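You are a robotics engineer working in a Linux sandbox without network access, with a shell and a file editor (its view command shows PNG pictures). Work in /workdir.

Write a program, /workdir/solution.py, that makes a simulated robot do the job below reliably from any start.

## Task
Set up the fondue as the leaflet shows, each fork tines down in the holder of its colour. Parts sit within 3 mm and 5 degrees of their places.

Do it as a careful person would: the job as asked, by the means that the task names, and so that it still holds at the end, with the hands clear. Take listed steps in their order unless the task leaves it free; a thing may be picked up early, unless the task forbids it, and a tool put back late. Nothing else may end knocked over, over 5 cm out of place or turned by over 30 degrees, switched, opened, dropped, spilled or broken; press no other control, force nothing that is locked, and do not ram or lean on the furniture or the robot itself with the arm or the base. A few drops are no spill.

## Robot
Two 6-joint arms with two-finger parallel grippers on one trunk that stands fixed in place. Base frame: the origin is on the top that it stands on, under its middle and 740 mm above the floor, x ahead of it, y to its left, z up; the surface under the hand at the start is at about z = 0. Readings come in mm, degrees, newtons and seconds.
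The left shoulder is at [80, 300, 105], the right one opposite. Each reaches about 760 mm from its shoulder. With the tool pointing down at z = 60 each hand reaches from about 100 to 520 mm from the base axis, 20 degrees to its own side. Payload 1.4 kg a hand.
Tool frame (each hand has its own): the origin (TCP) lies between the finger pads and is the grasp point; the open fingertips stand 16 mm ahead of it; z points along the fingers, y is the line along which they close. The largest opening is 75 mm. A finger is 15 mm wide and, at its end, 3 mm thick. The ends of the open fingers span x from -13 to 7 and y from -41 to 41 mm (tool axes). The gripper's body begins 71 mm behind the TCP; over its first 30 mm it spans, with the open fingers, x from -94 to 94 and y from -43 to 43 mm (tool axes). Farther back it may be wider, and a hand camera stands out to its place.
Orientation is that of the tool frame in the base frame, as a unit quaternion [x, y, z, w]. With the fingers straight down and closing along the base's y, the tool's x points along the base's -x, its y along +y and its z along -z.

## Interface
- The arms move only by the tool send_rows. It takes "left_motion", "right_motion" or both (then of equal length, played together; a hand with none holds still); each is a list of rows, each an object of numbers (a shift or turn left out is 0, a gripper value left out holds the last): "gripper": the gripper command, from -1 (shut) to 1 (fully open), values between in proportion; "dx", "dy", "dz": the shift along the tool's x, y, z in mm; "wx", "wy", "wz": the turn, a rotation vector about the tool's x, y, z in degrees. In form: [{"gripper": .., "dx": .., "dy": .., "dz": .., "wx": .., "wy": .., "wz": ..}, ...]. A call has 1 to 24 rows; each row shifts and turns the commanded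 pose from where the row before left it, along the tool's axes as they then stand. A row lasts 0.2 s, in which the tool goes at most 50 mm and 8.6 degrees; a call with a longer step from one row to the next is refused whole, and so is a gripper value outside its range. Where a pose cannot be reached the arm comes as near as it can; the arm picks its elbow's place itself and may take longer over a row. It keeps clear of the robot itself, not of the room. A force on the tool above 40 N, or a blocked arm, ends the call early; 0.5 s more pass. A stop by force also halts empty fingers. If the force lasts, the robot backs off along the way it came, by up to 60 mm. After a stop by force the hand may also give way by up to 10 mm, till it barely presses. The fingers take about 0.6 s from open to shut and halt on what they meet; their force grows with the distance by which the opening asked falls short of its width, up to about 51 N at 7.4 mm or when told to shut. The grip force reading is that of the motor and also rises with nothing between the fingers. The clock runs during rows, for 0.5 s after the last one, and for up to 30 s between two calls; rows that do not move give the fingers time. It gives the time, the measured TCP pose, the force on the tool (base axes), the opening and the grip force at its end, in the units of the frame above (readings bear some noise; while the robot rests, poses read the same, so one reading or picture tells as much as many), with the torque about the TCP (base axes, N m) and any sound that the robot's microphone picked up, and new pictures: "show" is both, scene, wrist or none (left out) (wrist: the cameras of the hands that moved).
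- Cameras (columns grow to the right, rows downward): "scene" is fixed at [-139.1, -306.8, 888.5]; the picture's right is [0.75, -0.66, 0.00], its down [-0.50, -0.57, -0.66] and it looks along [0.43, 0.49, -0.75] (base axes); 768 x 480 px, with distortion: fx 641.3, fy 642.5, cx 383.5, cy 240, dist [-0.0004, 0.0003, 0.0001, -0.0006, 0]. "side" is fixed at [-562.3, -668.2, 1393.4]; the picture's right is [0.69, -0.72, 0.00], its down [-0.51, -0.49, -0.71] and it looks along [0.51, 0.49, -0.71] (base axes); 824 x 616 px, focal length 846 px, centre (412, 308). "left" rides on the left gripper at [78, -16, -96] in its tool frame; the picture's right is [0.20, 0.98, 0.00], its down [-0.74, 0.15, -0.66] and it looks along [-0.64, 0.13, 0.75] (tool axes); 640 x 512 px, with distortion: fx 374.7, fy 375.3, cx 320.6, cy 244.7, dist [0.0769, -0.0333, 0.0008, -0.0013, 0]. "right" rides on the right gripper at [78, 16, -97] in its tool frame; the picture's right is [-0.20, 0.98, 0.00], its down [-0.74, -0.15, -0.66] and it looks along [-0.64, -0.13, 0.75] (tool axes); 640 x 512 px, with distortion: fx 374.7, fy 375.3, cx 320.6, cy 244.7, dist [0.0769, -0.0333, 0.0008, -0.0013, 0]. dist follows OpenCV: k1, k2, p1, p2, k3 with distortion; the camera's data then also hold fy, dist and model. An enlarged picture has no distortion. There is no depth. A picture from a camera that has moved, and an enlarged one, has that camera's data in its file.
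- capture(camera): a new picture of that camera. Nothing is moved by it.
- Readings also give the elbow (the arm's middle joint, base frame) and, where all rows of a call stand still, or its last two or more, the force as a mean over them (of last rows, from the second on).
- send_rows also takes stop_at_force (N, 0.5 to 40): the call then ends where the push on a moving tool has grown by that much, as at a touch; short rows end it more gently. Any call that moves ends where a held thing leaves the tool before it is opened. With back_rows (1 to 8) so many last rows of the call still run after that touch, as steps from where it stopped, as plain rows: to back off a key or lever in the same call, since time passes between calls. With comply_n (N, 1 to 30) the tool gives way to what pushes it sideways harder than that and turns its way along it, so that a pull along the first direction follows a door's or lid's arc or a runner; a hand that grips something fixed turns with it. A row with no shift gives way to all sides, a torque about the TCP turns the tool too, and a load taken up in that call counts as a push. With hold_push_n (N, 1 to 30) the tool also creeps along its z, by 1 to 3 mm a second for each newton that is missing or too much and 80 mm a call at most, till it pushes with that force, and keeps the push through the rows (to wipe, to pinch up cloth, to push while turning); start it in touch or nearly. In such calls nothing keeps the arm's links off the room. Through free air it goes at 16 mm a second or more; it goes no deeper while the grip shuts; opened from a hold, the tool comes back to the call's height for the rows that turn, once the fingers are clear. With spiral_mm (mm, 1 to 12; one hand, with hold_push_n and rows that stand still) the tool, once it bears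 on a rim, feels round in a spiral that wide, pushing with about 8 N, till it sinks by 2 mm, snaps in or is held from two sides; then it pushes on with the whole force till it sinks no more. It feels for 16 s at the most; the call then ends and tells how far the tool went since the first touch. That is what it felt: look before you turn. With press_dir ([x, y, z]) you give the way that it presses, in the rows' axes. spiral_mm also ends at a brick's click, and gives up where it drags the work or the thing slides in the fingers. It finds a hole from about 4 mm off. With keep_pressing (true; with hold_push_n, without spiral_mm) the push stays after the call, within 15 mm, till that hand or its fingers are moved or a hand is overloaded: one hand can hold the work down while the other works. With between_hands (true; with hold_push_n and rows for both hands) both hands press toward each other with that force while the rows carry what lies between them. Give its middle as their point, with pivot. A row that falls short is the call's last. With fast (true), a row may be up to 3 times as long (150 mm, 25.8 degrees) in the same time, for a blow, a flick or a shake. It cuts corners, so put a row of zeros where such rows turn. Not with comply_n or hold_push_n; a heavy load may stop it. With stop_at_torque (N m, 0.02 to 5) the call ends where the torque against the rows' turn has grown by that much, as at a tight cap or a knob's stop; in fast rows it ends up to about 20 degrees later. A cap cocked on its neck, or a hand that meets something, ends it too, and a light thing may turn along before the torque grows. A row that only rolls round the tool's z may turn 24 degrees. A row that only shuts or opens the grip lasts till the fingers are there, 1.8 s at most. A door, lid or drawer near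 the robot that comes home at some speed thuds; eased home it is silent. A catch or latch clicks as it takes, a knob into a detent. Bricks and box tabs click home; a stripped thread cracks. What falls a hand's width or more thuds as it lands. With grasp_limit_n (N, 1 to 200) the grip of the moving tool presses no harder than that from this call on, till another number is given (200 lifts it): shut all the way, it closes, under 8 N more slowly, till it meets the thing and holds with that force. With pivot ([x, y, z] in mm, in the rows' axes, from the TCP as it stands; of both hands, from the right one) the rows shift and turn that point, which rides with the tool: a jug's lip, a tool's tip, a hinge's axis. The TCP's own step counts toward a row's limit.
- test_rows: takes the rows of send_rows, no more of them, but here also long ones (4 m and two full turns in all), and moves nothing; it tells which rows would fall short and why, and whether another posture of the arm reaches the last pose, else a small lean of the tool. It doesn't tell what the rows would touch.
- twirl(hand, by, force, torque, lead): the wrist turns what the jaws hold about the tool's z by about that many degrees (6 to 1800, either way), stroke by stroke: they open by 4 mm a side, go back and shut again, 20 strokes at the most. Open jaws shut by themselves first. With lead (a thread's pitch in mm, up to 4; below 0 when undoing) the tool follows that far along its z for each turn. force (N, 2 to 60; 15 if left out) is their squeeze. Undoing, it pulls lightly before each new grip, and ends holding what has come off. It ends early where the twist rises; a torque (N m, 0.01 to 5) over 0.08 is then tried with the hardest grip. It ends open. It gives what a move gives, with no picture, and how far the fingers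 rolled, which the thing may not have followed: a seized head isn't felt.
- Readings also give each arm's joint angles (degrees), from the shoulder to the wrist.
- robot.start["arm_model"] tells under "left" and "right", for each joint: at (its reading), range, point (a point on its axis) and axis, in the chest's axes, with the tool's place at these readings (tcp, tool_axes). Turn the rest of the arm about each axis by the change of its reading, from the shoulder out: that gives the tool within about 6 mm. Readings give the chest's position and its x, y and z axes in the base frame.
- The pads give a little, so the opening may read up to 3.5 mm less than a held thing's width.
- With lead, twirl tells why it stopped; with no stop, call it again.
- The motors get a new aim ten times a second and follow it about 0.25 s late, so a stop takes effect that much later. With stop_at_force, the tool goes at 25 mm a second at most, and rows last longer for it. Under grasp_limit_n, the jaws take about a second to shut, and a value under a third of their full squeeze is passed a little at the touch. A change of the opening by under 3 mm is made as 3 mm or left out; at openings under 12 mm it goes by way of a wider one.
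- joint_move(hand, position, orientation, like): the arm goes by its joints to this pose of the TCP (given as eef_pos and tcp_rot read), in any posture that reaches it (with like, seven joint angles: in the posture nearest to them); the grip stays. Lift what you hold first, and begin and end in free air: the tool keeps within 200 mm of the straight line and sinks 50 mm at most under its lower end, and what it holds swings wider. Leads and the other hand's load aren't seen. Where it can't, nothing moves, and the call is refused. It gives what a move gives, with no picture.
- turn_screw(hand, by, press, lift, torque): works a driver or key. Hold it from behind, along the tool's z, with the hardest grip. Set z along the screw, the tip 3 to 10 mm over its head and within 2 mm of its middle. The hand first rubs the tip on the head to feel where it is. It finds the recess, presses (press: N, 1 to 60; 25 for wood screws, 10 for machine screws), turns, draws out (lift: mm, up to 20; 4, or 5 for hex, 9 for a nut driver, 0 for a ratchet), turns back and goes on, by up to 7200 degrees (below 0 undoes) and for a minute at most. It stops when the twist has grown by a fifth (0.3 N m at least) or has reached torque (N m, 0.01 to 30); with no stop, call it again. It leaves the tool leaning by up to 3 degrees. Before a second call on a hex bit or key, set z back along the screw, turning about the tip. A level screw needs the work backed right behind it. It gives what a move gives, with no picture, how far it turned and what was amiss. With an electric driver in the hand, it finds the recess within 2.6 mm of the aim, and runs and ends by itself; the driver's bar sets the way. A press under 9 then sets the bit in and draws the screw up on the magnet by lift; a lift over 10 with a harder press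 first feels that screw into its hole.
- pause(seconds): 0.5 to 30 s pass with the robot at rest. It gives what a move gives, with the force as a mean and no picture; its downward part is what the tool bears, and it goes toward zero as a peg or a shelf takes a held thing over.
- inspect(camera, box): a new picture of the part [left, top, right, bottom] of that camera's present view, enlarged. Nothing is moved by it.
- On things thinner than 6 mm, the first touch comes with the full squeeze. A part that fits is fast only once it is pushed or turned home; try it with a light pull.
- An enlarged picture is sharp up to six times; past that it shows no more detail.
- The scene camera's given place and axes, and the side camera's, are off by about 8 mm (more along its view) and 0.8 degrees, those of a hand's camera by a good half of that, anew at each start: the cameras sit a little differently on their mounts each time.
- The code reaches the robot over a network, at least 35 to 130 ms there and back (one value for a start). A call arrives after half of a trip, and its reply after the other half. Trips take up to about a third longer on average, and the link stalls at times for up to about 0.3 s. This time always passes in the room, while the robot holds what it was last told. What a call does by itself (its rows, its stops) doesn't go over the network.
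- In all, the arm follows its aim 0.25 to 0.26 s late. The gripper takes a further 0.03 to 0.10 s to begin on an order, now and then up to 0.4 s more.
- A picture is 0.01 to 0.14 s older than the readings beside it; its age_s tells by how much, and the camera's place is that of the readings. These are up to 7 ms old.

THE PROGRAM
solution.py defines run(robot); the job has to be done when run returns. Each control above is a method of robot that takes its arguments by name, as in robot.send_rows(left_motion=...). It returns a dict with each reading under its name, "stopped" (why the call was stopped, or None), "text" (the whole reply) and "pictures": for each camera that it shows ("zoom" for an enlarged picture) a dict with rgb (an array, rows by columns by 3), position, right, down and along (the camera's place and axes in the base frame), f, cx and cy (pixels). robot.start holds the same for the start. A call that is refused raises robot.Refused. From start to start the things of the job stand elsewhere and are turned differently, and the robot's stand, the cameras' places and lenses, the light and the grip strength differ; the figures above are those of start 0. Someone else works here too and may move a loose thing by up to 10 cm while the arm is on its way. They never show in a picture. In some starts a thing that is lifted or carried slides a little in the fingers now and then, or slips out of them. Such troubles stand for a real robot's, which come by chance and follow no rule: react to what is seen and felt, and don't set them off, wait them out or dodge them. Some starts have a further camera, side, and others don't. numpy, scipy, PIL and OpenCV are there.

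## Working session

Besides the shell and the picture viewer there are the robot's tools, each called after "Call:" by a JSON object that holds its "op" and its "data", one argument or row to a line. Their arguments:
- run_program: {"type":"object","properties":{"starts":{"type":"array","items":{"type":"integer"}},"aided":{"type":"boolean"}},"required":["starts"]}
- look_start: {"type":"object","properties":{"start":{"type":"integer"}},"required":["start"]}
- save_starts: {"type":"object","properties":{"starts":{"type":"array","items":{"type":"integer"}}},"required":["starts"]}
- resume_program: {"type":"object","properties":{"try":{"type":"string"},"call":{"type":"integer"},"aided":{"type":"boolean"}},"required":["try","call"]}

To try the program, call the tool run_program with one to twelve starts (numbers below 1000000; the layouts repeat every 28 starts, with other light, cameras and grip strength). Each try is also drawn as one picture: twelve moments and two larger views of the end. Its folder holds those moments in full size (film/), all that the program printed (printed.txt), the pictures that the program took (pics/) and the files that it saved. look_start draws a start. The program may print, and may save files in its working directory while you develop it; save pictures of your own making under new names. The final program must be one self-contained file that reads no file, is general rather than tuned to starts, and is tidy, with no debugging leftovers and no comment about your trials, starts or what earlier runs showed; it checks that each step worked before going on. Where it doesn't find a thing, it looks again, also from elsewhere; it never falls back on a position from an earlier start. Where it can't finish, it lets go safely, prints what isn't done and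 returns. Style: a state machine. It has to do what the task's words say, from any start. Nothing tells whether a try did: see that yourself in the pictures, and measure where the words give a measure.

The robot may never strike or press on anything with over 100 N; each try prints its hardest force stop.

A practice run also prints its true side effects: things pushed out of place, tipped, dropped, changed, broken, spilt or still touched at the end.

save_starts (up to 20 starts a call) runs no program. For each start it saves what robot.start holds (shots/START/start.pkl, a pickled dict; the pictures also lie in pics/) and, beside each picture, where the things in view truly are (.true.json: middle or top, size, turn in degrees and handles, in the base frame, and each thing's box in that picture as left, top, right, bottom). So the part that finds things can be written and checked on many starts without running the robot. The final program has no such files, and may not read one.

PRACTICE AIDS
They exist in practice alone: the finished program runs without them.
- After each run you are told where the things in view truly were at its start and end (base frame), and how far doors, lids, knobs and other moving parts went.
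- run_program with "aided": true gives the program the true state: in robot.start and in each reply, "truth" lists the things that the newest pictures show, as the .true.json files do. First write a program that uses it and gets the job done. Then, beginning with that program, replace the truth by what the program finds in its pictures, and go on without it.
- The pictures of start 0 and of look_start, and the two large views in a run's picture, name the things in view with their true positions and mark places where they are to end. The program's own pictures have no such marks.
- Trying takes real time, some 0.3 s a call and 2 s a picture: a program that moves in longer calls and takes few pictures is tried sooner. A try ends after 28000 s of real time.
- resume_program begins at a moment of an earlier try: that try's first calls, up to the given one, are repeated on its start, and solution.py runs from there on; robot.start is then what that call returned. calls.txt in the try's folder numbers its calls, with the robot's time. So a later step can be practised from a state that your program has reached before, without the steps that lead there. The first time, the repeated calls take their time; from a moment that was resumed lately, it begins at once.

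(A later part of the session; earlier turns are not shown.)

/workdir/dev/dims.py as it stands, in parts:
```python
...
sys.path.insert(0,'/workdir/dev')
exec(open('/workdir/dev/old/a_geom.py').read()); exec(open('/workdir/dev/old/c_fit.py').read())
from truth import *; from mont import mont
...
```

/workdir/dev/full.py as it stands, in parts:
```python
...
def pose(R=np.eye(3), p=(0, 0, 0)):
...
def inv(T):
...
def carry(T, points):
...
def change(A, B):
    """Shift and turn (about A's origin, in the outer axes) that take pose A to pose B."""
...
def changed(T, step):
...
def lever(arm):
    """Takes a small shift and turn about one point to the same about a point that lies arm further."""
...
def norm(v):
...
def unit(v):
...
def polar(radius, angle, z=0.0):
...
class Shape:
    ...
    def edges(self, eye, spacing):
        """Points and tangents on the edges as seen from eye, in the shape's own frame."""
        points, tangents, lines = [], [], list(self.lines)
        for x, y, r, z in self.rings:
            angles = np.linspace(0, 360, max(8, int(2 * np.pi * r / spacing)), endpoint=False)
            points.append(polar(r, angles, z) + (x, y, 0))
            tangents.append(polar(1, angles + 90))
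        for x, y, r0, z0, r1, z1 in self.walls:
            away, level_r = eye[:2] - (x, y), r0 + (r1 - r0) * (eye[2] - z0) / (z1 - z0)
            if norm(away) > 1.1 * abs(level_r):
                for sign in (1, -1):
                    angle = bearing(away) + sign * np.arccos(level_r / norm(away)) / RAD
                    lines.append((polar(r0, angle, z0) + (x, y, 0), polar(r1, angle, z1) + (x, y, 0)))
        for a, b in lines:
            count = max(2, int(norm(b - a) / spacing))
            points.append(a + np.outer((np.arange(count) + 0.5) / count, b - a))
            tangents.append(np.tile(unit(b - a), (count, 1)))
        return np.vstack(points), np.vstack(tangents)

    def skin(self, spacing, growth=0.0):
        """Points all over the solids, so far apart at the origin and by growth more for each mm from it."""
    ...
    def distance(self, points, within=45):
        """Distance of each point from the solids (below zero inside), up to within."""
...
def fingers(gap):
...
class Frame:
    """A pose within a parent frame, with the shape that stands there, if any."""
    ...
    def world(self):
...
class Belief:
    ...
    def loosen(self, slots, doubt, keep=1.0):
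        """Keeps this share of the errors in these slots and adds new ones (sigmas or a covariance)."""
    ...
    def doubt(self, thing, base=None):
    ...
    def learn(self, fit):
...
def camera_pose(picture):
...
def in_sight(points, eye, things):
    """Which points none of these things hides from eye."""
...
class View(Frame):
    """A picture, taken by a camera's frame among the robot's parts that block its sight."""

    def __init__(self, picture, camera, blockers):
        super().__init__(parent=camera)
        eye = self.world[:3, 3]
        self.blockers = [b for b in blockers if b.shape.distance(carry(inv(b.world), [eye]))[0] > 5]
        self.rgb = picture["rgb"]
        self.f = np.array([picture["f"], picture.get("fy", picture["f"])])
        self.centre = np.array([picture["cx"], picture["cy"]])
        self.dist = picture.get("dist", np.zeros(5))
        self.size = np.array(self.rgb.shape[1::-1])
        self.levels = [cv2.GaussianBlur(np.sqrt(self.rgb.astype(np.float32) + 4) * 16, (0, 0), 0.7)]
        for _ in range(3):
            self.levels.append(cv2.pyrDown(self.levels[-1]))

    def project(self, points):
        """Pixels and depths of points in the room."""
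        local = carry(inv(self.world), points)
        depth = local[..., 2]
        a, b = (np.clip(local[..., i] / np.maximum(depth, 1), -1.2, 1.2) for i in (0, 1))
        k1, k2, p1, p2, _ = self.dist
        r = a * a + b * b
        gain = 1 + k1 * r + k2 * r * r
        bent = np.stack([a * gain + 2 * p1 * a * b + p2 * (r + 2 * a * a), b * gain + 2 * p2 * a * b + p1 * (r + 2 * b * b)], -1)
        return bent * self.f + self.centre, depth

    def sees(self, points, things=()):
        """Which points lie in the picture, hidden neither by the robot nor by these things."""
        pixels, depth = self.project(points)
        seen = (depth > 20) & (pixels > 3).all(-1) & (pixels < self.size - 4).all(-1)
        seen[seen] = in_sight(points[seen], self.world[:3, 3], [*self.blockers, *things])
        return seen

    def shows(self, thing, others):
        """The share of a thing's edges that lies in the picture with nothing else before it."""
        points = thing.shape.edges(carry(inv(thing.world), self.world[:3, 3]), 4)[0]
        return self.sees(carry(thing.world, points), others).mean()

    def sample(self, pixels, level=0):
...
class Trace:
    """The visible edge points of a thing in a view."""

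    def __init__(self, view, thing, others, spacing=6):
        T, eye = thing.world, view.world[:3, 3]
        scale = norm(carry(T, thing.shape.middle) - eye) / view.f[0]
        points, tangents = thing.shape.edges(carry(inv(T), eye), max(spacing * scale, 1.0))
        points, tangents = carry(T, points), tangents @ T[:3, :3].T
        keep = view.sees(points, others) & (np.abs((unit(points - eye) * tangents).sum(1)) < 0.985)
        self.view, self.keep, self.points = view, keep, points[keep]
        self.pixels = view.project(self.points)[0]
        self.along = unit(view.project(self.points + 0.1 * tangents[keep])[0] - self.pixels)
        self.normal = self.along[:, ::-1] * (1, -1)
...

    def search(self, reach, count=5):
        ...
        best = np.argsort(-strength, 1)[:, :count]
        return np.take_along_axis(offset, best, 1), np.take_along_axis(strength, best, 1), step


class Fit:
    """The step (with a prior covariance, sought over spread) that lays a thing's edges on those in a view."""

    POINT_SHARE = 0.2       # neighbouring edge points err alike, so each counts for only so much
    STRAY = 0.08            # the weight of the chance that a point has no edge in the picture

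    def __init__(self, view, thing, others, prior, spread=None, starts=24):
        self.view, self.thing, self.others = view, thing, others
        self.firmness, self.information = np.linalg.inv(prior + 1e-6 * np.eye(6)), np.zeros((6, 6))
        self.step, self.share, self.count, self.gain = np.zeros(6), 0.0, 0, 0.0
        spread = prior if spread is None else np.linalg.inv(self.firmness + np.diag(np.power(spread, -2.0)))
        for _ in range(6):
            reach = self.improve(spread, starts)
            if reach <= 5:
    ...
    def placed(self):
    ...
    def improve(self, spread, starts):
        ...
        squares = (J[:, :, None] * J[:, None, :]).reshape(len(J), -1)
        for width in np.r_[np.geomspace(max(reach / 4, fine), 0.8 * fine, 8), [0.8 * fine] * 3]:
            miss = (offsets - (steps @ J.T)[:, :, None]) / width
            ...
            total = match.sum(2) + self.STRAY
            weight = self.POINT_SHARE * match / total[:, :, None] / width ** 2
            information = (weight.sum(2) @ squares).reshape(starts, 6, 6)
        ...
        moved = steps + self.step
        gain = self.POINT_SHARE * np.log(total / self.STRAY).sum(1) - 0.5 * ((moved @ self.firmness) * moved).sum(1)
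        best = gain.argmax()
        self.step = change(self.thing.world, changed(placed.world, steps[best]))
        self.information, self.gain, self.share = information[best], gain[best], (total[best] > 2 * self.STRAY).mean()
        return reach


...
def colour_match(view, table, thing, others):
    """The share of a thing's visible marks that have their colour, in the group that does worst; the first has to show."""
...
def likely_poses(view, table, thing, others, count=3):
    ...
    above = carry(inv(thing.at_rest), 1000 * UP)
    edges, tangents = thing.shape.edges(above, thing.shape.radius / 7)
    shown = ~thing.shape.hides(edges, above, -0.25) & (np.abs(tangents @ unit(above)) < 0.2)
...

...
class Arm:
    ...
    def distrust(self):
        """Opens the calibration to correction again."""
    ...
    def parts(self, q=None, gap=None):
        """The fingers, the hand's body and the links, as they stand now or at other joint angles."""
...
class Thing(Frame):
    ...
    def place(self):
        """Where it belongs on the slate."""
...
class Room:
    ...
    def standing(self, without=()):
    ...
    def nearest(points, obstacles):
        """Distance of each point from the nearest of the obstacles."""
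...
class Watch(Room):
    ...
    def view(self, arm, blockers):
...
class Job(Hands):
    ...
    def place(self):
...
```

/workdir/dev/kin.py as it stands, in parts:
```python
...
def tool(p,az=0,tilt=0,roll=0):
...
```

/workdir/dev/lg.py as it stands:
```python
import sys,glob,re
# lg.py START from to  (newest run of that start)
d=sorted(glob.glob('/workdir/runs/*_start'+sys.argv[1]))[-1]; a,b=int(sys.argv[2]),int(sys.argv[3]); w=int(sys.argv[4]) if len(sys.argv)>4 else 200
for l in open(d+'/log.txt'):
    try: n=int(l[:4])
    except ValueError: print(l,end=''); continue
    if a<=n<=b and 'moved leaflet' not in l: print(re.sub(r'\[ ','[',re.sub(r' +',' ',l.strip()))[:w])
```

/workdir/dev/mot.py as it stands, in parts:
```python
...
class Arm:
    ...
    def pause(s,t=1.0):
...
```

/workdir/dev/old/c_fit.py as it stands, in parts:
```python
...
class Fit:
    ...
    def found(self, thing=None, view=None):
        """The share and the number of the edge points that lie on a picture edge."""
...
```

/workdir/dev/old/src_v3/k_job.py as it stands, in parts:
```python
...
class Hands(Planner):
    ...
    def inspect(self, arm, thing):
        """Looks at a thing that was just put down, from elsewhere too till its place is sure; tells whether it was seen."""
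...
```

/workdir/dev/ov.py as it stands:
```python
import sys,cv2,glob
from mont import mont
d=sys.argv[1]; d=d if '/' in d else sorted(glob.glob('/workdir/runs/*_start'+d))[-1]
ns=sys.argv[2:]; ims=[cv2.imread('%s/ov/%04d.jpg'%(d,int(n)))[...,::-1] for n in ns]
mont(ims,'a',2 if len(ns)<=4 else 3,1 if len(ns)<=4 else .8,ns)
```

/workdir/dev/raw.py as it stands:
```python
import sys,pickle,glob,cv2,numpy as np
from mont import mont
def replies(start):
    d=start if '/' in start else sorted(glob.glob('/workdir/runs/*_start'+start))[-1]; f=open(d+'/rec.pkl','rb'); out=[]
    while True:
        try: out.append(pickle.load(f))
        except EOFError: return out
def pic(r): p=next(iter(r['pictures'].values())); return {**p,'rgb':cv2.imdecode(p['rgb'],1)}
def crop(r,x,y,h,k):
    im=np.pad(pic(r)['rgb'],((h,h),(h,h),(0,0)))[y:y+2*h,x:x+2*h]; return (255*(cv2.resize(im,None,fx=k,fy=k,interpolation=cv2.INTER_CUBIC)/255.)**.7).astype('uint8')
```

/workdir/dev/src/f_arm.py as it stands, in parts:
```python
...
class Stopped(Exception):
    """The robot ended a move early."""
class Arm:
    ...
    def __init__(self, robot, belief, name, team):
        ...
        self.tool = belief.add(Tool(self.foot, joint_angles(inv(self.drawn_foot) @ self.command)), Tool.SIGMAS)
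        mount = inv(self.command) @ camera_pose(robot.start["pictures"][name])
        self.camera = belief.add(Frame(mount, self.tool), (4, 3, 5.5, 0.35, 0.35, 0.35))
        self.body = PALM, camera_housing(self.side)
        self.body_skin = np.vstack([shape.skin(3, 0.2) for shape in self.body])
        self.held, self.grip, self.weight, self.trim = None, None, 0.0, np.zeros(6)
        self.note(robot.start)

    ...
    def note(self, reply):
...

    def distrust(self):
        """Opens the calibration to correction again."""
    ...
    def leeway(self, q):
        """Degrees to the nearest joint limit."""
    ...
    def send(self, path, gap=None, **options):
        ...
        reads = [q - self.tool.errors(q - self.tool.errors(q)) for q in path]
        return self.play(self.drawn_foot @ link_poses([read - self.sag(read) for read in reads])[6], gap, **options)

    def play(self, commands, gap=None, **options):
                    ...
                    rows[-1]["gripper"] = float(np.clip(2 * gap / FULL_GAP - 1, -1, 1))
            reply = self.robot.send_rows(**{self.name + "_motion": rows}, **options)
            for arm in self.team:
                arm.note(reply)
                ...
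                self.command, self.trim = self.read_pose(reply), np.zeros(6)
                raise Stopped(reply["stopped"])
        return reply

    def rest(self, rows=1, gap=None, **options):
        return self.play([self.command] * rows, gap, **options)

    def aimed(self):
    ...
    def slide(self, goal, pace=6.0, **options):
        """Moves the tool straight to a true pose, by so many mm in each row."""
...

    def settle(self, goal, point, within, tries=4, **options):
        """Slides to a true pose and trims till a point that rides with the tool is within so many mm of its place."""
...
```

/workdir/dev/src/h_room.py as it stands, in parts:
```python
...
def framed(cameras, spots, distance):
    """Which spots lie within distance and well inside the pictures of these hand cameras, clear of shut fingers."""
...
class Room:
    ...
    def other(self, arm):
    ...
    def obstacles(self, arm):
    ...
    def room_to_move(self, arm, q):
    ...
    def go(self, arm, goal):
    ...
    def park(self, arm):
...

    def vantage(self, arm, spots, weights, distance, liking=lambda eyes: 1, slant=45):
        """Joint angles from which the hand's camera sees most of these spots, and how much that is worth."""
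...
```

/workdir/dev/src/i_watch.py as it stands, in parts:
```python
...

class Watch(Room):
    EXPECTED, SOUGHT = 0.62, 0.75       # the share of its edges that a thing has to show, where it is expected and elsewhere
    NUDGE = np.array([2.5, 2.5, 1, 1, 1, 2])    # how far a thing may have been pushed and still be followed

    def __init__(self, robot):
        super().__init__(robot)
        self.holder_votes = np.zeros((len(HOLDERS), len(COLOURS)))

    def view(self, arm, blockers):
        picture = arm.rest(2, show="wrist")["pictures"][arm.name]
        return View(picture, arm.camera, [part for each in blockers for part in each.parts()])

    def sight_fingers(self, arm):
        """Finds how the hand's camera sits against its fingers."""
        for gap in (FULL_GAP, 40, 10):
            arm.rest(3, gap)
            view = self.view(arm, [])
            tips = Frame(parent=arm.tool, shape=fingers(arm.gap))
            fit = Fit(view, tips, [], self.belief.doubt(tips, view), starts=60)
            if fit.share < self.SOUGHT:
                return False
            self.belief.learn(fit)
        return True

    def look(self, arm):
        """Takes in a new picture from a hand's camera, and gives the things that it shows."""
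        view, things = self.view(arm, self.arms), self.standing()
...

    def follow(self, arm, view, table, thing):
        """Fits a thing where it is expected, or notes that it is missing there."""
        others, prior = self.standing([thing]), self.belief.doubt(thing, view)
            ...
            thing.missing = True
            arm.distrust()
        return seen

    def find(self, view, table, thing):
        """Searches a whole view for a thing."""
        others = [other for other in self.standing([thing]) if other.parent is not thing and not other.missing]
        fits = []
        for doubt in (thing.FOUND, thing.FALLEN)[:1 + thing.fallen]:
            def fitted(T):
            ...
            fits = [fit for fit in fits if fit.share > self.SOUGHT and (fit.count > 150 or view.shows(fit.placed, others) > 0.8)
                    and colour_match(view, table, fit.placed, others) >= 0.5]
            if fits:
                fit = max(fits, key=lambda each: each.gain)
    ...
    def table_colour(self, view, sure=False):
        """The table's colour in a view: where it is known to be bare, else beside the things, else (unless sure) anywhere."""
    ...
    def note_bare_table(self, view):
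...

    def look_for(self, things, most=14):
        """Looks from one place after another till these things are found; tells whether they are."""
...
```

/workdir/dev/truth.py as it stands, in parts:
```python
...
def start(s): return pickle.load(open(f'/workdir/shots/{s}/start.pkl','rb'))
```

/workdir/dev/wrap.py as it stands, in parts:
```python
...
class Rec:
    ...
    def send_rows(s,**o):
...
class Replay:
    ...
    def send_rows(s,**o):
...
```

```bash
cd /workdir/dev; python - <<'E'
import re
def sub(f,a,b,n=1):
    s=open('src/'+f).read(); assert s.count(a)>=1,(f,a); assert n==0 or s.count(a)==n,(f,a,s.count(a)); open('src/'+f,'w').write(s.replace(a,b))
sub('a_geom.py','''        """Points and tangents on the edges as seen from eye, in the shape's own frame."""
        points, tangents, lines = [], [], list(self.lines)
        for x, y, r, z in self.rings:
            angles = np.linspace(0, 360, max(8, int(2 * np.pi * r / spacing)), endpoint=False)
            points.append(polar(r, angles, z) + (x, y, 0))
            tangents.append(polar(1, angles + 90))
''','''        """Points on the edges as seen from eye, in the shape's own frame, their tangents, and the stretch of edge that each is on."""
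        points, tangents, stretches, lines = [], [], [], list(self.lines)
        for x, y, r, z in self.rings:
            angles = np.linspace(0, 360, max(8, int(2 * np.pi * r / spacing)), endpoint=False)
            points.append(polar(r, angles, z) + (x, y, 0))
            tangents.append(polar(1, angles + 90))
            stretches.append(10 * len(points) + angles // 90)
''')
sub('a_geom.py','''            tangents.append(np.tile(unit(b - a), (count, 1)))
        return np.vstack(points), np.vstack(tangents)
''','''            tangents.append(np.tile(unit(b - a), (count, 1)))
            stretches.append(10 * len(points) + norm(points[-1] - a) // 75)
        return np.vstack(points), np.vstack(tangents), np.hstack(stretches)
''')
sub('e_find.py','edges, tangents = thing.shape.edges(above','edges, tangents, _ = thing.shape.edges(above')
sub('d_see.py','''    """A picture, taken by a camera's frame among the robot's parts that block its sight."""

    def __init__(self, picture, camera, blockers):
        super().__init__(parent=camera)
        eye = self.world[:3, 3]
        self.blockers = [b for b in blockers if b.shape.distance(carry(inv(b.world), [eye]))[0] > 5]
        self.rgb = picture["rgb"]
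        self.f = np.array([picture["f"], picture.get("fy", picture["f"])])
        self.centre = np.array([picture["cx"], picture["cy"]])
        self.dist = picture.get("dist", np.zeros(5))
        self.size = np.array(self.rgb.shape[1::-1])
        self.levels = [cv2.GaussianBlur(np.sqrt(self.rgb.astype(np.float32) + 4) * 16, (0, 0), 0.7)]
        for _ in range(3):
            self.levels.append(cv2.pyrDown(self.levels[-1]))
''','''    """A picture, taken by a camera's frame among the robot's parts that block its sight."""

    FINEST = 3.0            # pixels for each mm, beyond which enlarging shows more than the shapes hold

    def __init__(self, picture, camera, blockers):
        super().__init__(parent=camera)
        eye = self.world[:3, 3]
        self.blockers = [b for b in blockers if b.shape.distance(carry(inv(b.world), [eye]))[0] > 5]
        self.rgb = picture["rgb"]
        self.f = np.array([picture["f"], picture.get("fy", picture["f"])])
        self.centre = np.array([picture["cx"], picture["cy"]]) - 0.5
        self.dist = picture.get("dist", np.zeros(5))
        self.size = np.array(self.rgb.shape[1::-1])

    @functools.cached_property
    def levels(self):
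        levels = [cv2.GaussianBlur(np.sqrt(self.rgb.astype(np.float32) + 4) * 16, (0, 0), 0.7)]
        for _ in range(3):
            levels.append(cv2.pyrDown(levels[-1]))
        return levels

    def narrow(self, points):
        """Narrows the view to the part that shows these points, if that is small enough to be worth it, and gives that part."""
        pixels, depth = self.project(points[self.sees(points)])
        if len(pixels) < 5:
            return None
        fineness = self.f[0] / np.median(depth)
        share = max(*(np.ptp(pixels, axis=0) + 24 * fineness) / self.size, fineness / self.FINEST, 1 / 6)
        if share > 0.75:
            return None
        corner = ((pixels.min(0) + pixels.max(0) - share * self.size) / 2).clip(0, (1 - share) * self.size)
        self.f, self.centre = self.f / share, (self.centre - corner) / share
        return np.r_[corner, corner + share * self.size].astype(int).tolist()
''')
sub('d_see.py','''    """The visible edge points of a thing in a view."""

''','''    """The visible edge points of a thing in a view."""

    POINT_SHARE = 0.2       # neighbouring edge points err alike, so each counts for only so much
    BLUR = 0.8              # pixels by which a point may lie off its edge
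    STRETCH_ERROR = 0.2     # mm and pixels by which a stretch of edge may be off as a whole

''')
sub('d_see.py','''        points, tangents = thing.shape.edges(carry(inv(T), eye), max(spacing * scale, 1.0))''','''        points, tangents, stretches = thing.shape.edges(carry(inv(T), eye), max(spacing * scale, 1.0))''')
sub('d_see.py','''        self.view, self.keep, self.points = view, keep, points[keep]
        self.pixels = view.project(self.points)[0]
''','''        self.view, self.points, self.stretches = view, points[keep], stretches[keep]
        self.pixels, self.depths = view.project(self.points)
''')
sub('d_see.py','''        return np.take_along_axis(offset, best, 1), np.take_along_axis(strength, best, 1), step

''','''        return np.take_along_axis(offset, best, 1), np.take_along_axis(strength, best, 1), step

    def evidence(self, weights, pulls):
        """The information about the thing's pose, and the pull on it, from those of its points."""
        J, members = self.slopes, self.stretches == np.unique(self.stretches)[:, None]
        slack = members @ (1 + (self.view.f[0] / self.depths) ** 2) / members.sum(1) * self.STRETCH_ERROR ** 2
        sums = members @ (J * weights[:, None])
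        absorbed = sums.T / (members @ weights + 1 / slack)
        return (J.T * weights) @ J - absorbed @ sums, pulls @ J - absorbed @ (members @ pulls)

    def promise(self):
        """The information that a picture may be expected to give."""
        weights = np.full(len(self.points), 0.6 * self.POINT_SHARE / self.BLUR ** 2)
        return self.evidence(weights, 0 * weights)[0]

''')
sub('d_see.py','''    POINT_SHARE = 0.2       # neighbouring edge points err alike, so each counts for only so much
    STRAY''','''    STRAY''')
sub('d_see.py','''np.r_[np.geomspace(max(reach / 4, fine), 0.8 * fine, 8), [0.8 * fine] * 3]''','''np.r_[np.geomspace(max(reach / 4, fine), trace.BLUR * fine, 8), [trace.BLUR * fine] * 3]''')
sub('d_see.py','weight = self.POINT_SHARE * match','weight = trace.POINT_SHARE * match')
sub('d_see.py','gain = self.POINT_SHARE * np.log','gain = trace.POINT_SHARE * np.log')
sub('d_see.py','''        self.step = change(self.thing.world, changed(placed.world, steps[best]))
        self.information, self.gain, self.share = information[best], gain[best], (total[best] > 2 * self.STRAY).mean()
''','''        self.gain, self.share = gain[best], (total[best] > 2 * self.STRAY).mean()
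        self.information, pull = trace.evidence(weight[best].sum(1), (weight[best] * offsets).sum(1))
        self.step = change(self.thing.world, changed(placed.world, self.cov @ (pull - self.firmness @ self.step)))
''')
E
grep -n "\.keep" *.py src/*.py | grep -v full.py | head; cat p1.py; cat build.py
```

```text
d5.py:39:                J[:,c]=((P1-P0)[tr.keep]*tr.pull).sum(1)/h
dims.py:41:                J[:,c]=(((P1-P0)[tr.keep]@t.T[:3,:3].T)*tr.pull).sum(1)/h
import os; os.environ['SRC']='/workdir/runs/012_start44/full_used.py'
from rs import *
for s in sys.argv[1:]:
  for n,_ in snaps(s,'place'):
    J=W.load(glob.glob(rundir(s)+'/snap/%04d_place.pkl'%n)[0])
    if J.thing.name!='pot': continue
    J=resume(s,n,open('/dev/null','w')); arm=J.arm; t=J.thing; send=J.robot.send_rows; play=M.Arm.play; lines=[]
    def pl(a,*x,**k):
        r=play(a,*x,**k)
        G=J.target(t)@J.spin; az=bearing(G[:3,3]-arm.foot.world[:3,3]); e=both(rz(-az))@change(G,t.world); T=J.robot.truth
        tr=carry(rz(-az),np.subtract(T['fondue pot']['centre'],carry(at(*T['fondue slate']['centre'][:2],0)@rz(T['fondue slate']['yaw']),(-25,0,106))))
        if e[2]<20 and a is arm: lines.append('%d %d %s e %s true %s %s w %.0f F %s'%(W.Log.n,len(x[0]),'pic' if 'show' in k else '   ',e,tr,T['fondue pot']['tilt'],arm.weight,carry(rz(-az),r[arm.name+'_force'])))
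        return r
    M.Arm.play=pl
    G=J.target(t)@J.spin; az=bearing(G[:3,3]-arm.foot.world[:3,3]); H=G@inv(t.T); print('==',s,n,arm.name,'tcp',carry(rz(-az),H[:3,3]-G[:3,3]),'wrist',carry(rz(-az),carry(H,(-44,0,-166.6))-G[:3,3]),'q',arm.angles(H))
    try: J.place()
    except Exception as e: lines.append(str(e))
    M.Arm.play=play; print('\n'.join(lines[-15:]))
    break
import glob
def source(): return '\n\n'.join(open(f).read() for f in sorted(glob.glob('/workdir/dev/src/*.py')))
if __name__=='__main__': open('/workdir/dev/full.py','w').write(source())
```

```bash
cd /workdir/dev; cat > ed.py <<'E'
def sub(f,a,b,n=1):
    p=f if '/' in f else '/workdir/dev/src/'+f
    s=open(p).read(); assert s.count(a)>=1,(f,a); assert n==0 or s.count(a)==n,(f,a,s.count(a)); open(p,'w').write(s.replace(a,b))
def between(f,a,b,new):
    p=f if '/' in f else '/workdir/dev/src/'+f
    s=open(p).read(); assert s.count(a)==1,(f,a,s.count(a)); i=s.index(a); j=s.index(b,i+1) if b else len(s); open(p,'w').write(s[:i]+new+s[j:])
E
python - <<'E'
from ed import *
between('i_watch.py','class Watch(Room):','    def sight_fingers','''class Watch(Room):
    EXPECTED, SOUGHT = 0.62, 0.75               # the share of its edges that a thing has to show, where it is expected and elsewhere
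    NUDGE = np.array([2.5, 2.5, 1, 1, 1, 2])    # how far a thing may have been pushed and still be followed
    SURE = 0.55                                 # mm; the doubt that is borne about a thing against its support

    def __init__(self, robot):
        super().__init__(robot)
        self.holder_votes = np.zeros((len(HOLDERS), len(COLOURS)))

    def surroundings(self, thing):
        """Points on a thing, and where they would be with it in its seat if that is near."""
        foot, points = thing.world[:3, 3], carry(thing.world, thing.shape.surface)
        way = carry(thing.support.world, thing.offset) - foot if thing.offset else np.zeros(3)
        return np.vstack([points, points + way]) if norm(way) < 100 else points

    def view(self, arm, blockers, focus=None):
        """A new picture from a hand's camera, enlarged round a thing if one is given."""
        blockers = [part for each in blockers for part in each.parts()]
        part = View(arm.lens, arm.camera, blockers).narrow(self.surroundings(focus)) if focus else None
        return View(arm.picture(part), arm.camera, blockers)

''')
sub('i_watch.py','''        blockers = [part for each in blockers for part in each.parts()]
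        part = View''','''        arm.calm()
        blockers = [part for each in blockers for part in each.parts()]
        part = View''')
between('i_watch.py','    def look(self, arm):','    def follow','''    def look(self, arm, focus=None):
        """Takes in a new picture from a hand's camera; tells of each thing that it should show whether it does."""
        view = self.view(arm, self.arms, focus)
        table = self.table_colour(view)
        things = sorted(self.standing(), key=lambda thing: -len(Trace(view, thing, self.standing()).points))
        seen = {thing: self.follow(arm, view, table, thing) for thing in things}
        if not focus:
            seen |= {thing: True for thing in self.things if thing.missing and self.find(view, table, thing)}
            if seen.get(self.slate):
                self.read_holders(view, table)
            self.note_bare_table(view)
        return collections.defaultdict(lambda: None, seen)

''')
sub('i_watch.py','''        """Fits a thing where it is expected, or notes that it is missing there."""''','''        """Fits a thing where it is expected, or notes that it is missing there; gives None if too little of it is in view."""''')
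sub('i_watch.py','''            arm.distrust()
        return seen

''','''            arm.distrust()
        return bool(seen) if seen or fit.count >= 40 else None

    def clashing(self, thing, others):
        """Those of the others that a thing would be inside of."""
        return [other for other in others if self.nearest(carry(thing.world, thing.shape.surface), [other]).min() < -3]

''')
sub('i_watch.py','''                    and colour_match(view, table, fit.placed, others) >= 0.5]
''','''                    and colour_match(view, table, fit.placed, others) >= 0.5 and not self.clashing(fit.placed, firm)]
''')
sub('i_watch.py','''        fits = []
        for doubt in''','''        fits, firm = [], [other for other in others if other is self.slate]
        for doubt in''')
sub('i_watch.py','''                self.belief.learn(fit)
                return True
        return False

    def read_holders''','''                self.belief.learn(fit)
                return True
        return False

    def read_holders''')
E
python - <<'E'
import sys; sys.path.insert(0,'/workdir/dev')
from raw import *
R=replies('54')
print(R[0].keys())
print(R[5]['text'][:900])
E
python lg.py 54 0 60 260 | cut -c1-300 | grep -n "burne" | head
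```

```text
dict_keys(['stopped', 'text', 'time_s', 'left_eef_pos', 'left_tcp_rot', 'left_force', 'left_torque', 'left_finger_gap', 'left_gripper_force', 'left_joint angles', 'left_elbow', 'right_eef_pos', 'right_tcp_rot', 'right_force', 'right_torque', 'right_finger_gap', 'right_gripper_force', 'right_joint angles', 'right_elbow', 'chest position', 'chest axes', 'truth', 'pictures', 'arm_model'])
time_s: 7.8
left_eef_pos: [285.0, 342.0, 319.4]
left_tcp_rot: [-0.087, 0.919, 0.035, 0.383]
left_force: [0.9, -1.1, 2.8]
left_mean force: [1.06, -1.12, 2.96]
left_torque: [-0.01, 0.11, 0.1]
left_finger_gap: 75.0
left_gripper_force: 0.0
left_joint angles: [-10.6, -25.0, 0.0, 84.6, 75.3, 90.0, 0.2]
left_elbow: [-29.9, 283.0, 344.0]
right_eef_pos: [345.7, -295.2, 286.4]
right_tcp_rot: [0.002, 0.965, 0.007, 0.261]
right_force: [0.9, -0.2, -0.7]
right_mean force: [1.2, -0.21, -0.98]
right_torque: [-0.03, -0.03, 0.04]
right_finger_gap: 75.0
right_gripper_force: 0.1
right_joint angles: [0.5, -4.7, 0.0, 72.6, 81.8, 89.5, 0.9]
right_elbow: [58.0, -299.8, 368.0]
left joints allow a turn about the tool's z of: [130.0, -130.0]
chest position: [-0.1, 0.0, 105.1]
chest axes: [[1.0, 0.0, 0.0], [0.0, 1.0, 0.0], [0.0, 0.0, 1.0]]
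3:19 28 look l gap 10.0 burne 101/0.89 found; stand 160/0.76 found
5:25 50 look r gap 10.0 slate 259/0.90 found; !burne 73/0.22 MISSING; serr [28.7 -12.4 -0. ]
6:30 68 look l gap 10.0 !slate 208/0.29; !burne 83/0.19 MISSING
8:38 99 look r gap 10.0 slate 210/0.90; !burne 43/0.26 MISSING; !flame 99/0.54; !stand 21/0.24; lid 60/1.00 found; !green 45/0.47 MISSING; serr [18.9 1.9 -0. ]
10:43 114 look r gap 10.0 slate 250/0.89; !burne 108/0.25 MISSING; serr [12.3 -2.3 -0. ]
11:48 132 look l gap 10.0 !slate 376/0.29 MISSING; burne 26/0.92 found; !flame 84/0.18; !lid 56/0.04 MISSING
13:53 147 look l gap 10.0 slate 306/0.93 found; !burne 52/0.10; serr [-1.7 -2. -0.3]
14:53 147 PICK burner
15:53 147 SETBACK pick Setback no hand can get at the burner
16:53 147 RECOVER burner
```

```bash
cd /workdir/dev; python lg.py 54 0 56 260 | cut -c1-260 | head -16; python ov.py 54 19 25 30 33 43 48
```

```text
0 0 WAKE
16 21 SURVEY
19 28 look l gap 10.0 burne 101/0.89 found; stand 160/0.76 found
21 35 look l gap 10.0 pot 110/0.86 found; blue 45/0.84 found; yello 46/0.85 found; green 44/0.82 found; white 47/0.85 found
25 50 look r gap 10.0 slate 259/0.90 found; !burne 73/0.22 MISSING; serr [28.7 -12.4 -0. ]
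30 68 look l gap 10.0 !slate 208/0.29; !burne 83/0.19 MISSING
34 86 look l gap 10.0 !slate 126/0.19; flame 124/1.00 found; !stand 59/0.22
38 99 look r gap 10.0 slate 210/0.90; !burne 43/0.26 MISSING; !flame 99/0.54; !stand 21/0.24; lid 60/1.00 found; !green 45/0.47 MISSING; serr [18.9 1.9 -0. ]
41 109 look r gap 10.0 slate 82/0.95; splas 184/0.92 found; green 58/0.90 found; serr [17.3 -2.7 -0.1]
43 114 look r gap 10.0 slate 250/0.89; !burne 108/0.25 MISSING; serr [12.3 -2.3 -0. ]
48 132 look l gap 10.0 !slate 376/0.29 MISSING; burne 26/0.92 found; !flame 84/0.18; !lid 56/0.04 MISSING
51 142 look l gap 10.0 lid 31/1.00 found
53 147 look l gap 10.0 slate 306/0.93 found; !burne 52/0.10; serr [-1.7 -2. -0.3]
53 147 PICK burner
53 147 SETBACK pick Setback no hand can get at the burner
53 147 RECOVER burner[ WARN:0@0.017] global loadsave.cpp:275 findDecoder imread_('/workdir/runs/012_start54/ov/0033.jpg'): can't open/read file: check file path/integrity
Traceback (most recent call last):
  File "/workdir/dev/ov.py", line 4, in <module>
    ns=sys.argv[2:]; ims=[cv2.imread('%s/ov/%04d.jpg'%(d,int(n)))[...,::-1] for n in ns]
                          ~~~~~~~~~~~~~~~~~~~~~~~~~~~~~~~~~~~~~~~^^^^^^^^^^
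TypeError: 'NoneType' object is not subscriptable
```

View /workdir/view/a.png

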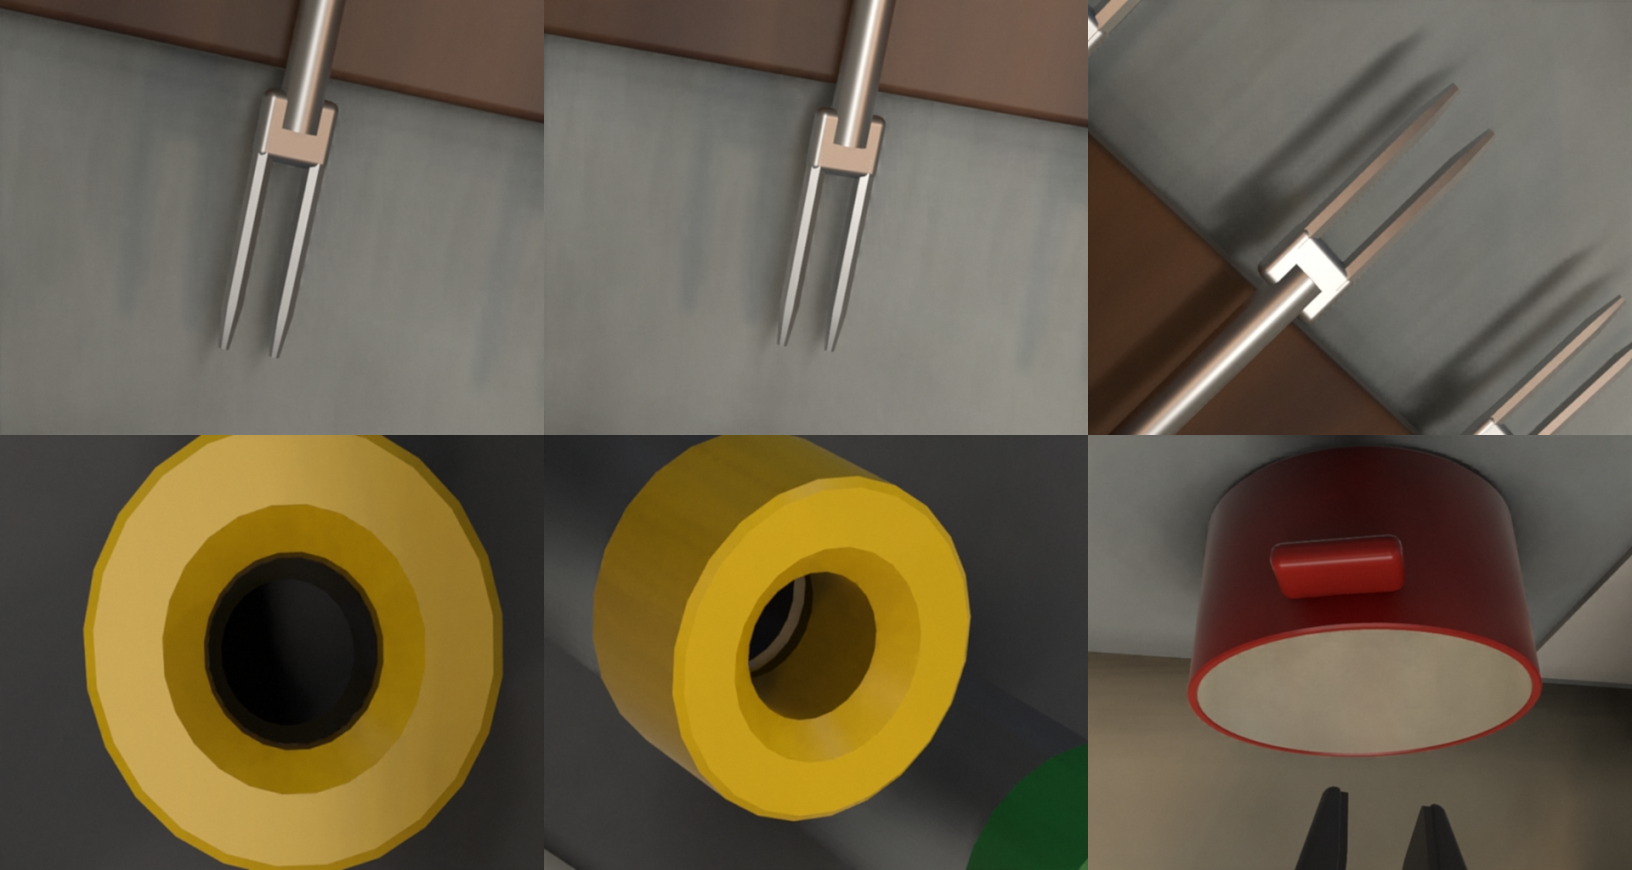

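```bash
cd /workdir/dev; python ov.py 54 19 21 25 30 34 48
```

```text
(no output)
```

View /workdir/view/a.png

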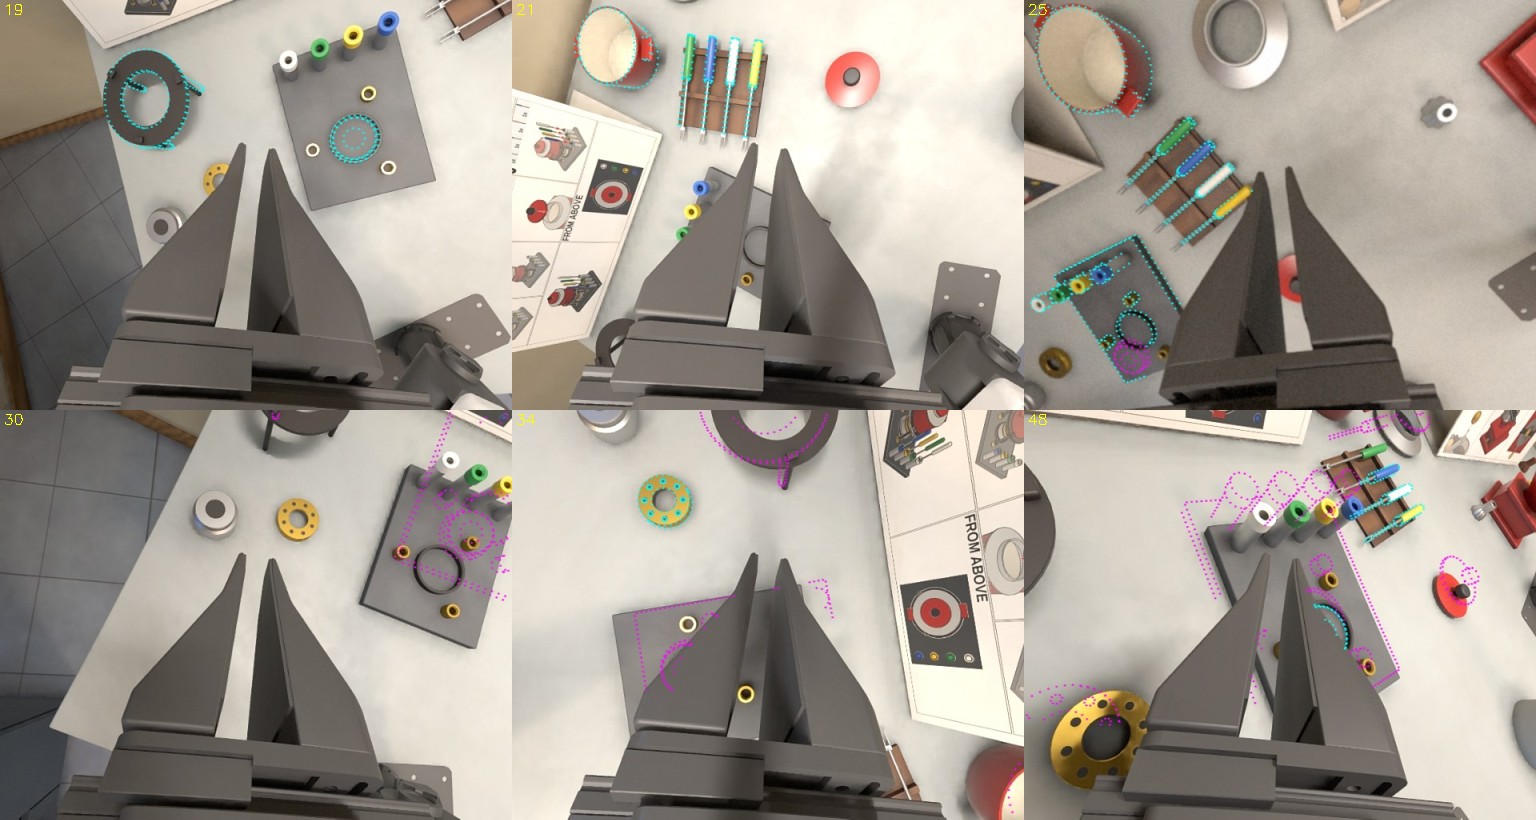

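```bash
cd /workdir/dev; python - <<'E'
from ed import *
# ---- arm
sub('f_arm.py','''        mount = inv(self.command) @ camera_pose(robot.start["pictures"][name])
        self.camera = belief.add(Frame(mount, self.tool), (4, 3, 5.5, 0.35, 0.35, 0.35))
''','''        self.lens = robot.start["pictures"][name]
        self.camera = belief.add(Frame(inv(self.command) @ camera_pose(self.lens), self.tool), (4, 3, 5.5, 0.35, 0.35, 0.35))
''')
sub('f_arm.py','''self.weight, self.trim = None, None, 0.0, np.zeros(6)''','''self.weight, self.trim, self.stirred = None, None, 0.0, np.zeros(6), False''')
sub('f_arm.py','''    def distrust(self):''','''    def calm(self):
        """Lets the arms come to rest."""
        if any(arm.stirred for arm in self.team):
            reply = self.robot.pause(seconds=0.5)
            for arm in self.team:
                arm.note(reply)
                arm.stirred = False

    def picture(self, part=None):
        if part:
            return self.robot.inspect(camera=self.name, box=part)["pictures"]["zoom"]
        return self.robot.capture(camera=self.name)["pictures"][self.name]

    def distrust(self):''')
sub('f_arm.py','''            reply = self.robot.send_rows(**{self.name + "_motion": rows}, **options)
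''','''            reply, self.stirred = self.robot.send_rows(**{self.name + "_motion": rows}, **options), True
''')
sub('f_arm.py','''                raise Stopped(reply["stopped"])
        return reply

    def rest(self, rows=1, gap=None, **options):
        return self.play([self.command] * rows, gap, **options)
''','''                raise Stopped(reply["stopped"])

    def rest(self, rows, gap=None):
        self.play([self.command] * rows, gap)
''')
sub('f_arm.py','        return self.play(self.drawn_foot @','        self.play(self.drawn_foot @')
between('f_arm.py','    def settle(',None,'''    def approach(self, goal, point, gains=0.7, **options):
        """Slides to a true pose, trims the next command by what a point that rides with the tool falls short, and gives that."""
        self.slide(goal, **options)
        error = change(self.tool.world @ at(*point), goal @ at(*point))
        step = lever(-goal[:3, :3] @ point) @ (error * gains * (1, 1, 1, 0.7, 0.7, 0.7))
        self.trim = np.clip(self.trim + step, -self.MOST_TRIM, self.MOST_TRIM)
        return error

    def settle(self, goal, point, within, tries=4, **options):
        """Approaches a pose till the point is within so many mm of its place."""
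        for _ in range(tries):
            trim, error = self.trim, self.approach(goal, point, **options)
            if norm(error[:3]) < within and norm(error[3:]) < 0.5 + within:
                self.trim = trim
                break
''')
# ---- room: outlooks
between('h_room.py','    def vantage(',None,'''    def outlooks(self, arm, aims, distances, slant):
        """Joint angles and poses at random from which a hand's camera looks at these aims, leaning by up to slant."""
        count, random = len(aims), self.random
        cameras = (pose(p=aims) @ rz(random.uniform(0, 360, count)) @ ry(180 - random.uniform(0, slant, count))
                   @ up(-random.uniform(*distances, count)) @ rz(random.uniform(0, 360, count)) @ rx(-random.uniform(8, 24, count)))
        q = arm.angles(cameras @ inv(arm.camera.T))
        reachable = arm.leeway(q) > 4
        return q[reachable], cameras[reachable]

    @staticmethod
    def effort(arm, q):
        return 0.001 * np.abs(q - arm.tool.q) @ (1, 1, 1, 0.5, 0.5, 0.3)

    def roomy(self, arm, q):
        return np.minimum(*self.room_to_move(arm, q)) > 22

    def vantage(self, arm, spots, weights, liking):
        """Joint angles from which the hand's camera sees most of these spots on the table, and how much that is worth."""
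        q, cameras = self.outlooks(arm, spots[self.random.choice(len(spots), 6000, p=weights / weights.sum())], (300, 475), 45)
        eyes = cameras[:, :3, 3]
        worths = framed(cameras, spots, 600) * unit(eyes[:, None] - spots)[..., 2].clip(0) * weights
        factor = liking(eyes) * (1 - self.effort(arm, q))
        order, best, screens = np.argsort(-worths.sum(1) * factor), (None, 0.0), self.obstacles(arm)
        for batch in np.array_split(order, len(order) // 50 + 1):
            if not len(batch) or worths[batch[0]].sum() * factor[batch[0]] <= 1.1 * best[1]:
                break
            for i in batch[self.roomy(arm, q[batch])]:
                worth = worths[i] @ in_sight(spots, eyes[i], screens) * factor[i]
                best = (q[i], worth) if worth > best[1] else best
        return best
''')
between('i_watch.py','    def look_for(',None,'''    def look_from(self, arm, q, focus=None):
        self.go(arm, q)
        if not arm.held and arm.gap > 15:
            arm.rest(3, 10)
        return self.look(arm, focus)

    def explore(self, wanted, most):
        """Looks at the table from one place after another, as long as wanted(spots) gives weights for spots on it."""
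        spots = TABLE[(TABLE % (2 * TABLE_STEP) == 0).all(1)]
        fresh, eyes_tried = np.exp(-(norm((spots - (400, 180, 0)) / (290, 480, 1)) ** 4)), []

        def liking(eyes):
            return np.prod([1 - 0.7 * np.exp(-(norm(eyes - eye) / 120) ** 2) for eye in eyes_tried], 0)

        while len(eyes_tried) < most and (weights := fresh * wanted(spots)).any():
            (q, _), arm = max(((self.vantage(arm, spots, weights, liking), arm) for arm in self.arms), key=lambda each: each[0][1])
            if q is None:
                break
            self.park(self.other(arm))
            self.look_from(arm, q)
            eyes_tried.append(arm.camera.world[:3, 3])
            fresh[framed(arm.camera.world, spots, 600)] *= 0.2

    def look_for(self, things):
        """Looks for those of these things that are missing, first near where they were; tells whether all are found."""
        def wanted(spots):
            return sum(0.1 + 10 * np.exp(-(norm(spots - carry(thing.world, thing.shape.middle)) / 130) ** 2) if thing.known else 1
                       for thing in things if thing.missing)

        self.explore(wanted, 14)
        return not any(thing.missing for thing in things)

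    def look_for_room(self):
        """Looks at the unmapped ground that both arms reach."""
        def wanted(spots):
            return (KDTree(TABLE[self.bare | self.under]).query(spots)[0] > 0) * np.exp(-(norm(spots - (330, 0, 0)) / 250) ** 2)

        self.explore(wanted, 3)

    @staticmethod
    def spread(thing, doubt):
        """By how many mm a thing's foot or top may be off, mainly sideways, given the doubt about its pose."""
        ends = [np.diag([1, 1, 0.6]) @ lever(UP * height)[:3] for height in (0, thing.shape.high[2])]
        return np.sqrt(max(np.linalg.eigvalsh(end @ doubt @ end.T).max() for end in ends))

    def vagueness(self, thing):
        return self.spread(thing, self.belief.doubt(thing, thing.support))

    def vagueness_after(self, arm, camera, thing, blockers):
        """The vagueness that an enlarged picture from this pose of a hand's camera would leave."""
        view = View(arm.lens, Frame(camera), blockers + [Frame(camera @ inv(arm.camera.T), shape=fingers(10))])
        view.narrow(self.surroundings(thing))
        own, base = np.zeros((6, 6)), np.diag([0.3, 0.3, 0.3, 10, 10, 10])
        for each in {thing, thing.support, self.slate}:
            trace, shift = Trace(view, each, self.standing()), lever(each.world[:3, 3] - thing.world[:3, 3])
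            (own if each is thing else base)[:] += (len(trace.points) > 30) * shift.T @ trace.promise() @ shift
        firmness = np.linalg.inv(self.belief.doubt(thing, thing.support) + 1e-6 * np.eye(6))
        return self.spread(thing, np.linalg.inv(firmness + own - own @ np.linalg.solve(own + base, own)))

    def best_outlook(self, arm, thing, eyes_tried):
        """The cost and the joint angles of the most telling look at a thing against its support."""
        q, cameras = self.outlooks(arm, np.tile(self.surroundings(thing).mean(0), (5000, 1)), (200, 600), 78)
        eyes, blockers, options = cameras[:, :3, 3], self.other(arm).parts(), [(np.inf, None)]
        costs = self.effort(arm, q) + norm(eyes - thing.world[:3, 3]) / 2000 + sum(np.exp(-(norm(eyes - eye) / 100) ** 2) for eye in eyes_tried)
        for batch in np.array_split(np.arange(len(q)), len(q) // 40 + 1) if len(q) else ():
            options += [(max(self.vagueness_after(arm, cameras[i], thing, blockers), 0.6 * self.SURE) * (1 + costs[i]), q[i])
                        for i in batch[self.roomy(arm, q[batch])]]
            if len(options) > 60:
                break
        return min(options, key=lambda option: option[0])

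    def study(self, thing, arms, sure):
        """Looks at a thing from the most telling places till its pose is that sure; gives the arm that saw it last, if any."""
        witness, eyes_tried = None, []
        while len(eyes_tried) < 3 and self.vagueness(thing) > sure:
            (_, q), arm = min(((self.best_outlook(arm, thing, eyes_tried), arm) for arm in arms), key=lambda each: each[0][0])
            if q is None:
                break
            seen = self.look_from(arm, q, thing)[thing]
            if seen is False:
                self.belief.loosen(thing.slots, self.NUDGE)
            witness = arm if seen else None
            eyes_tried.append(arm.camera.world[:3, 3])
        return witness
''')
E
```

```text
(no output)
```

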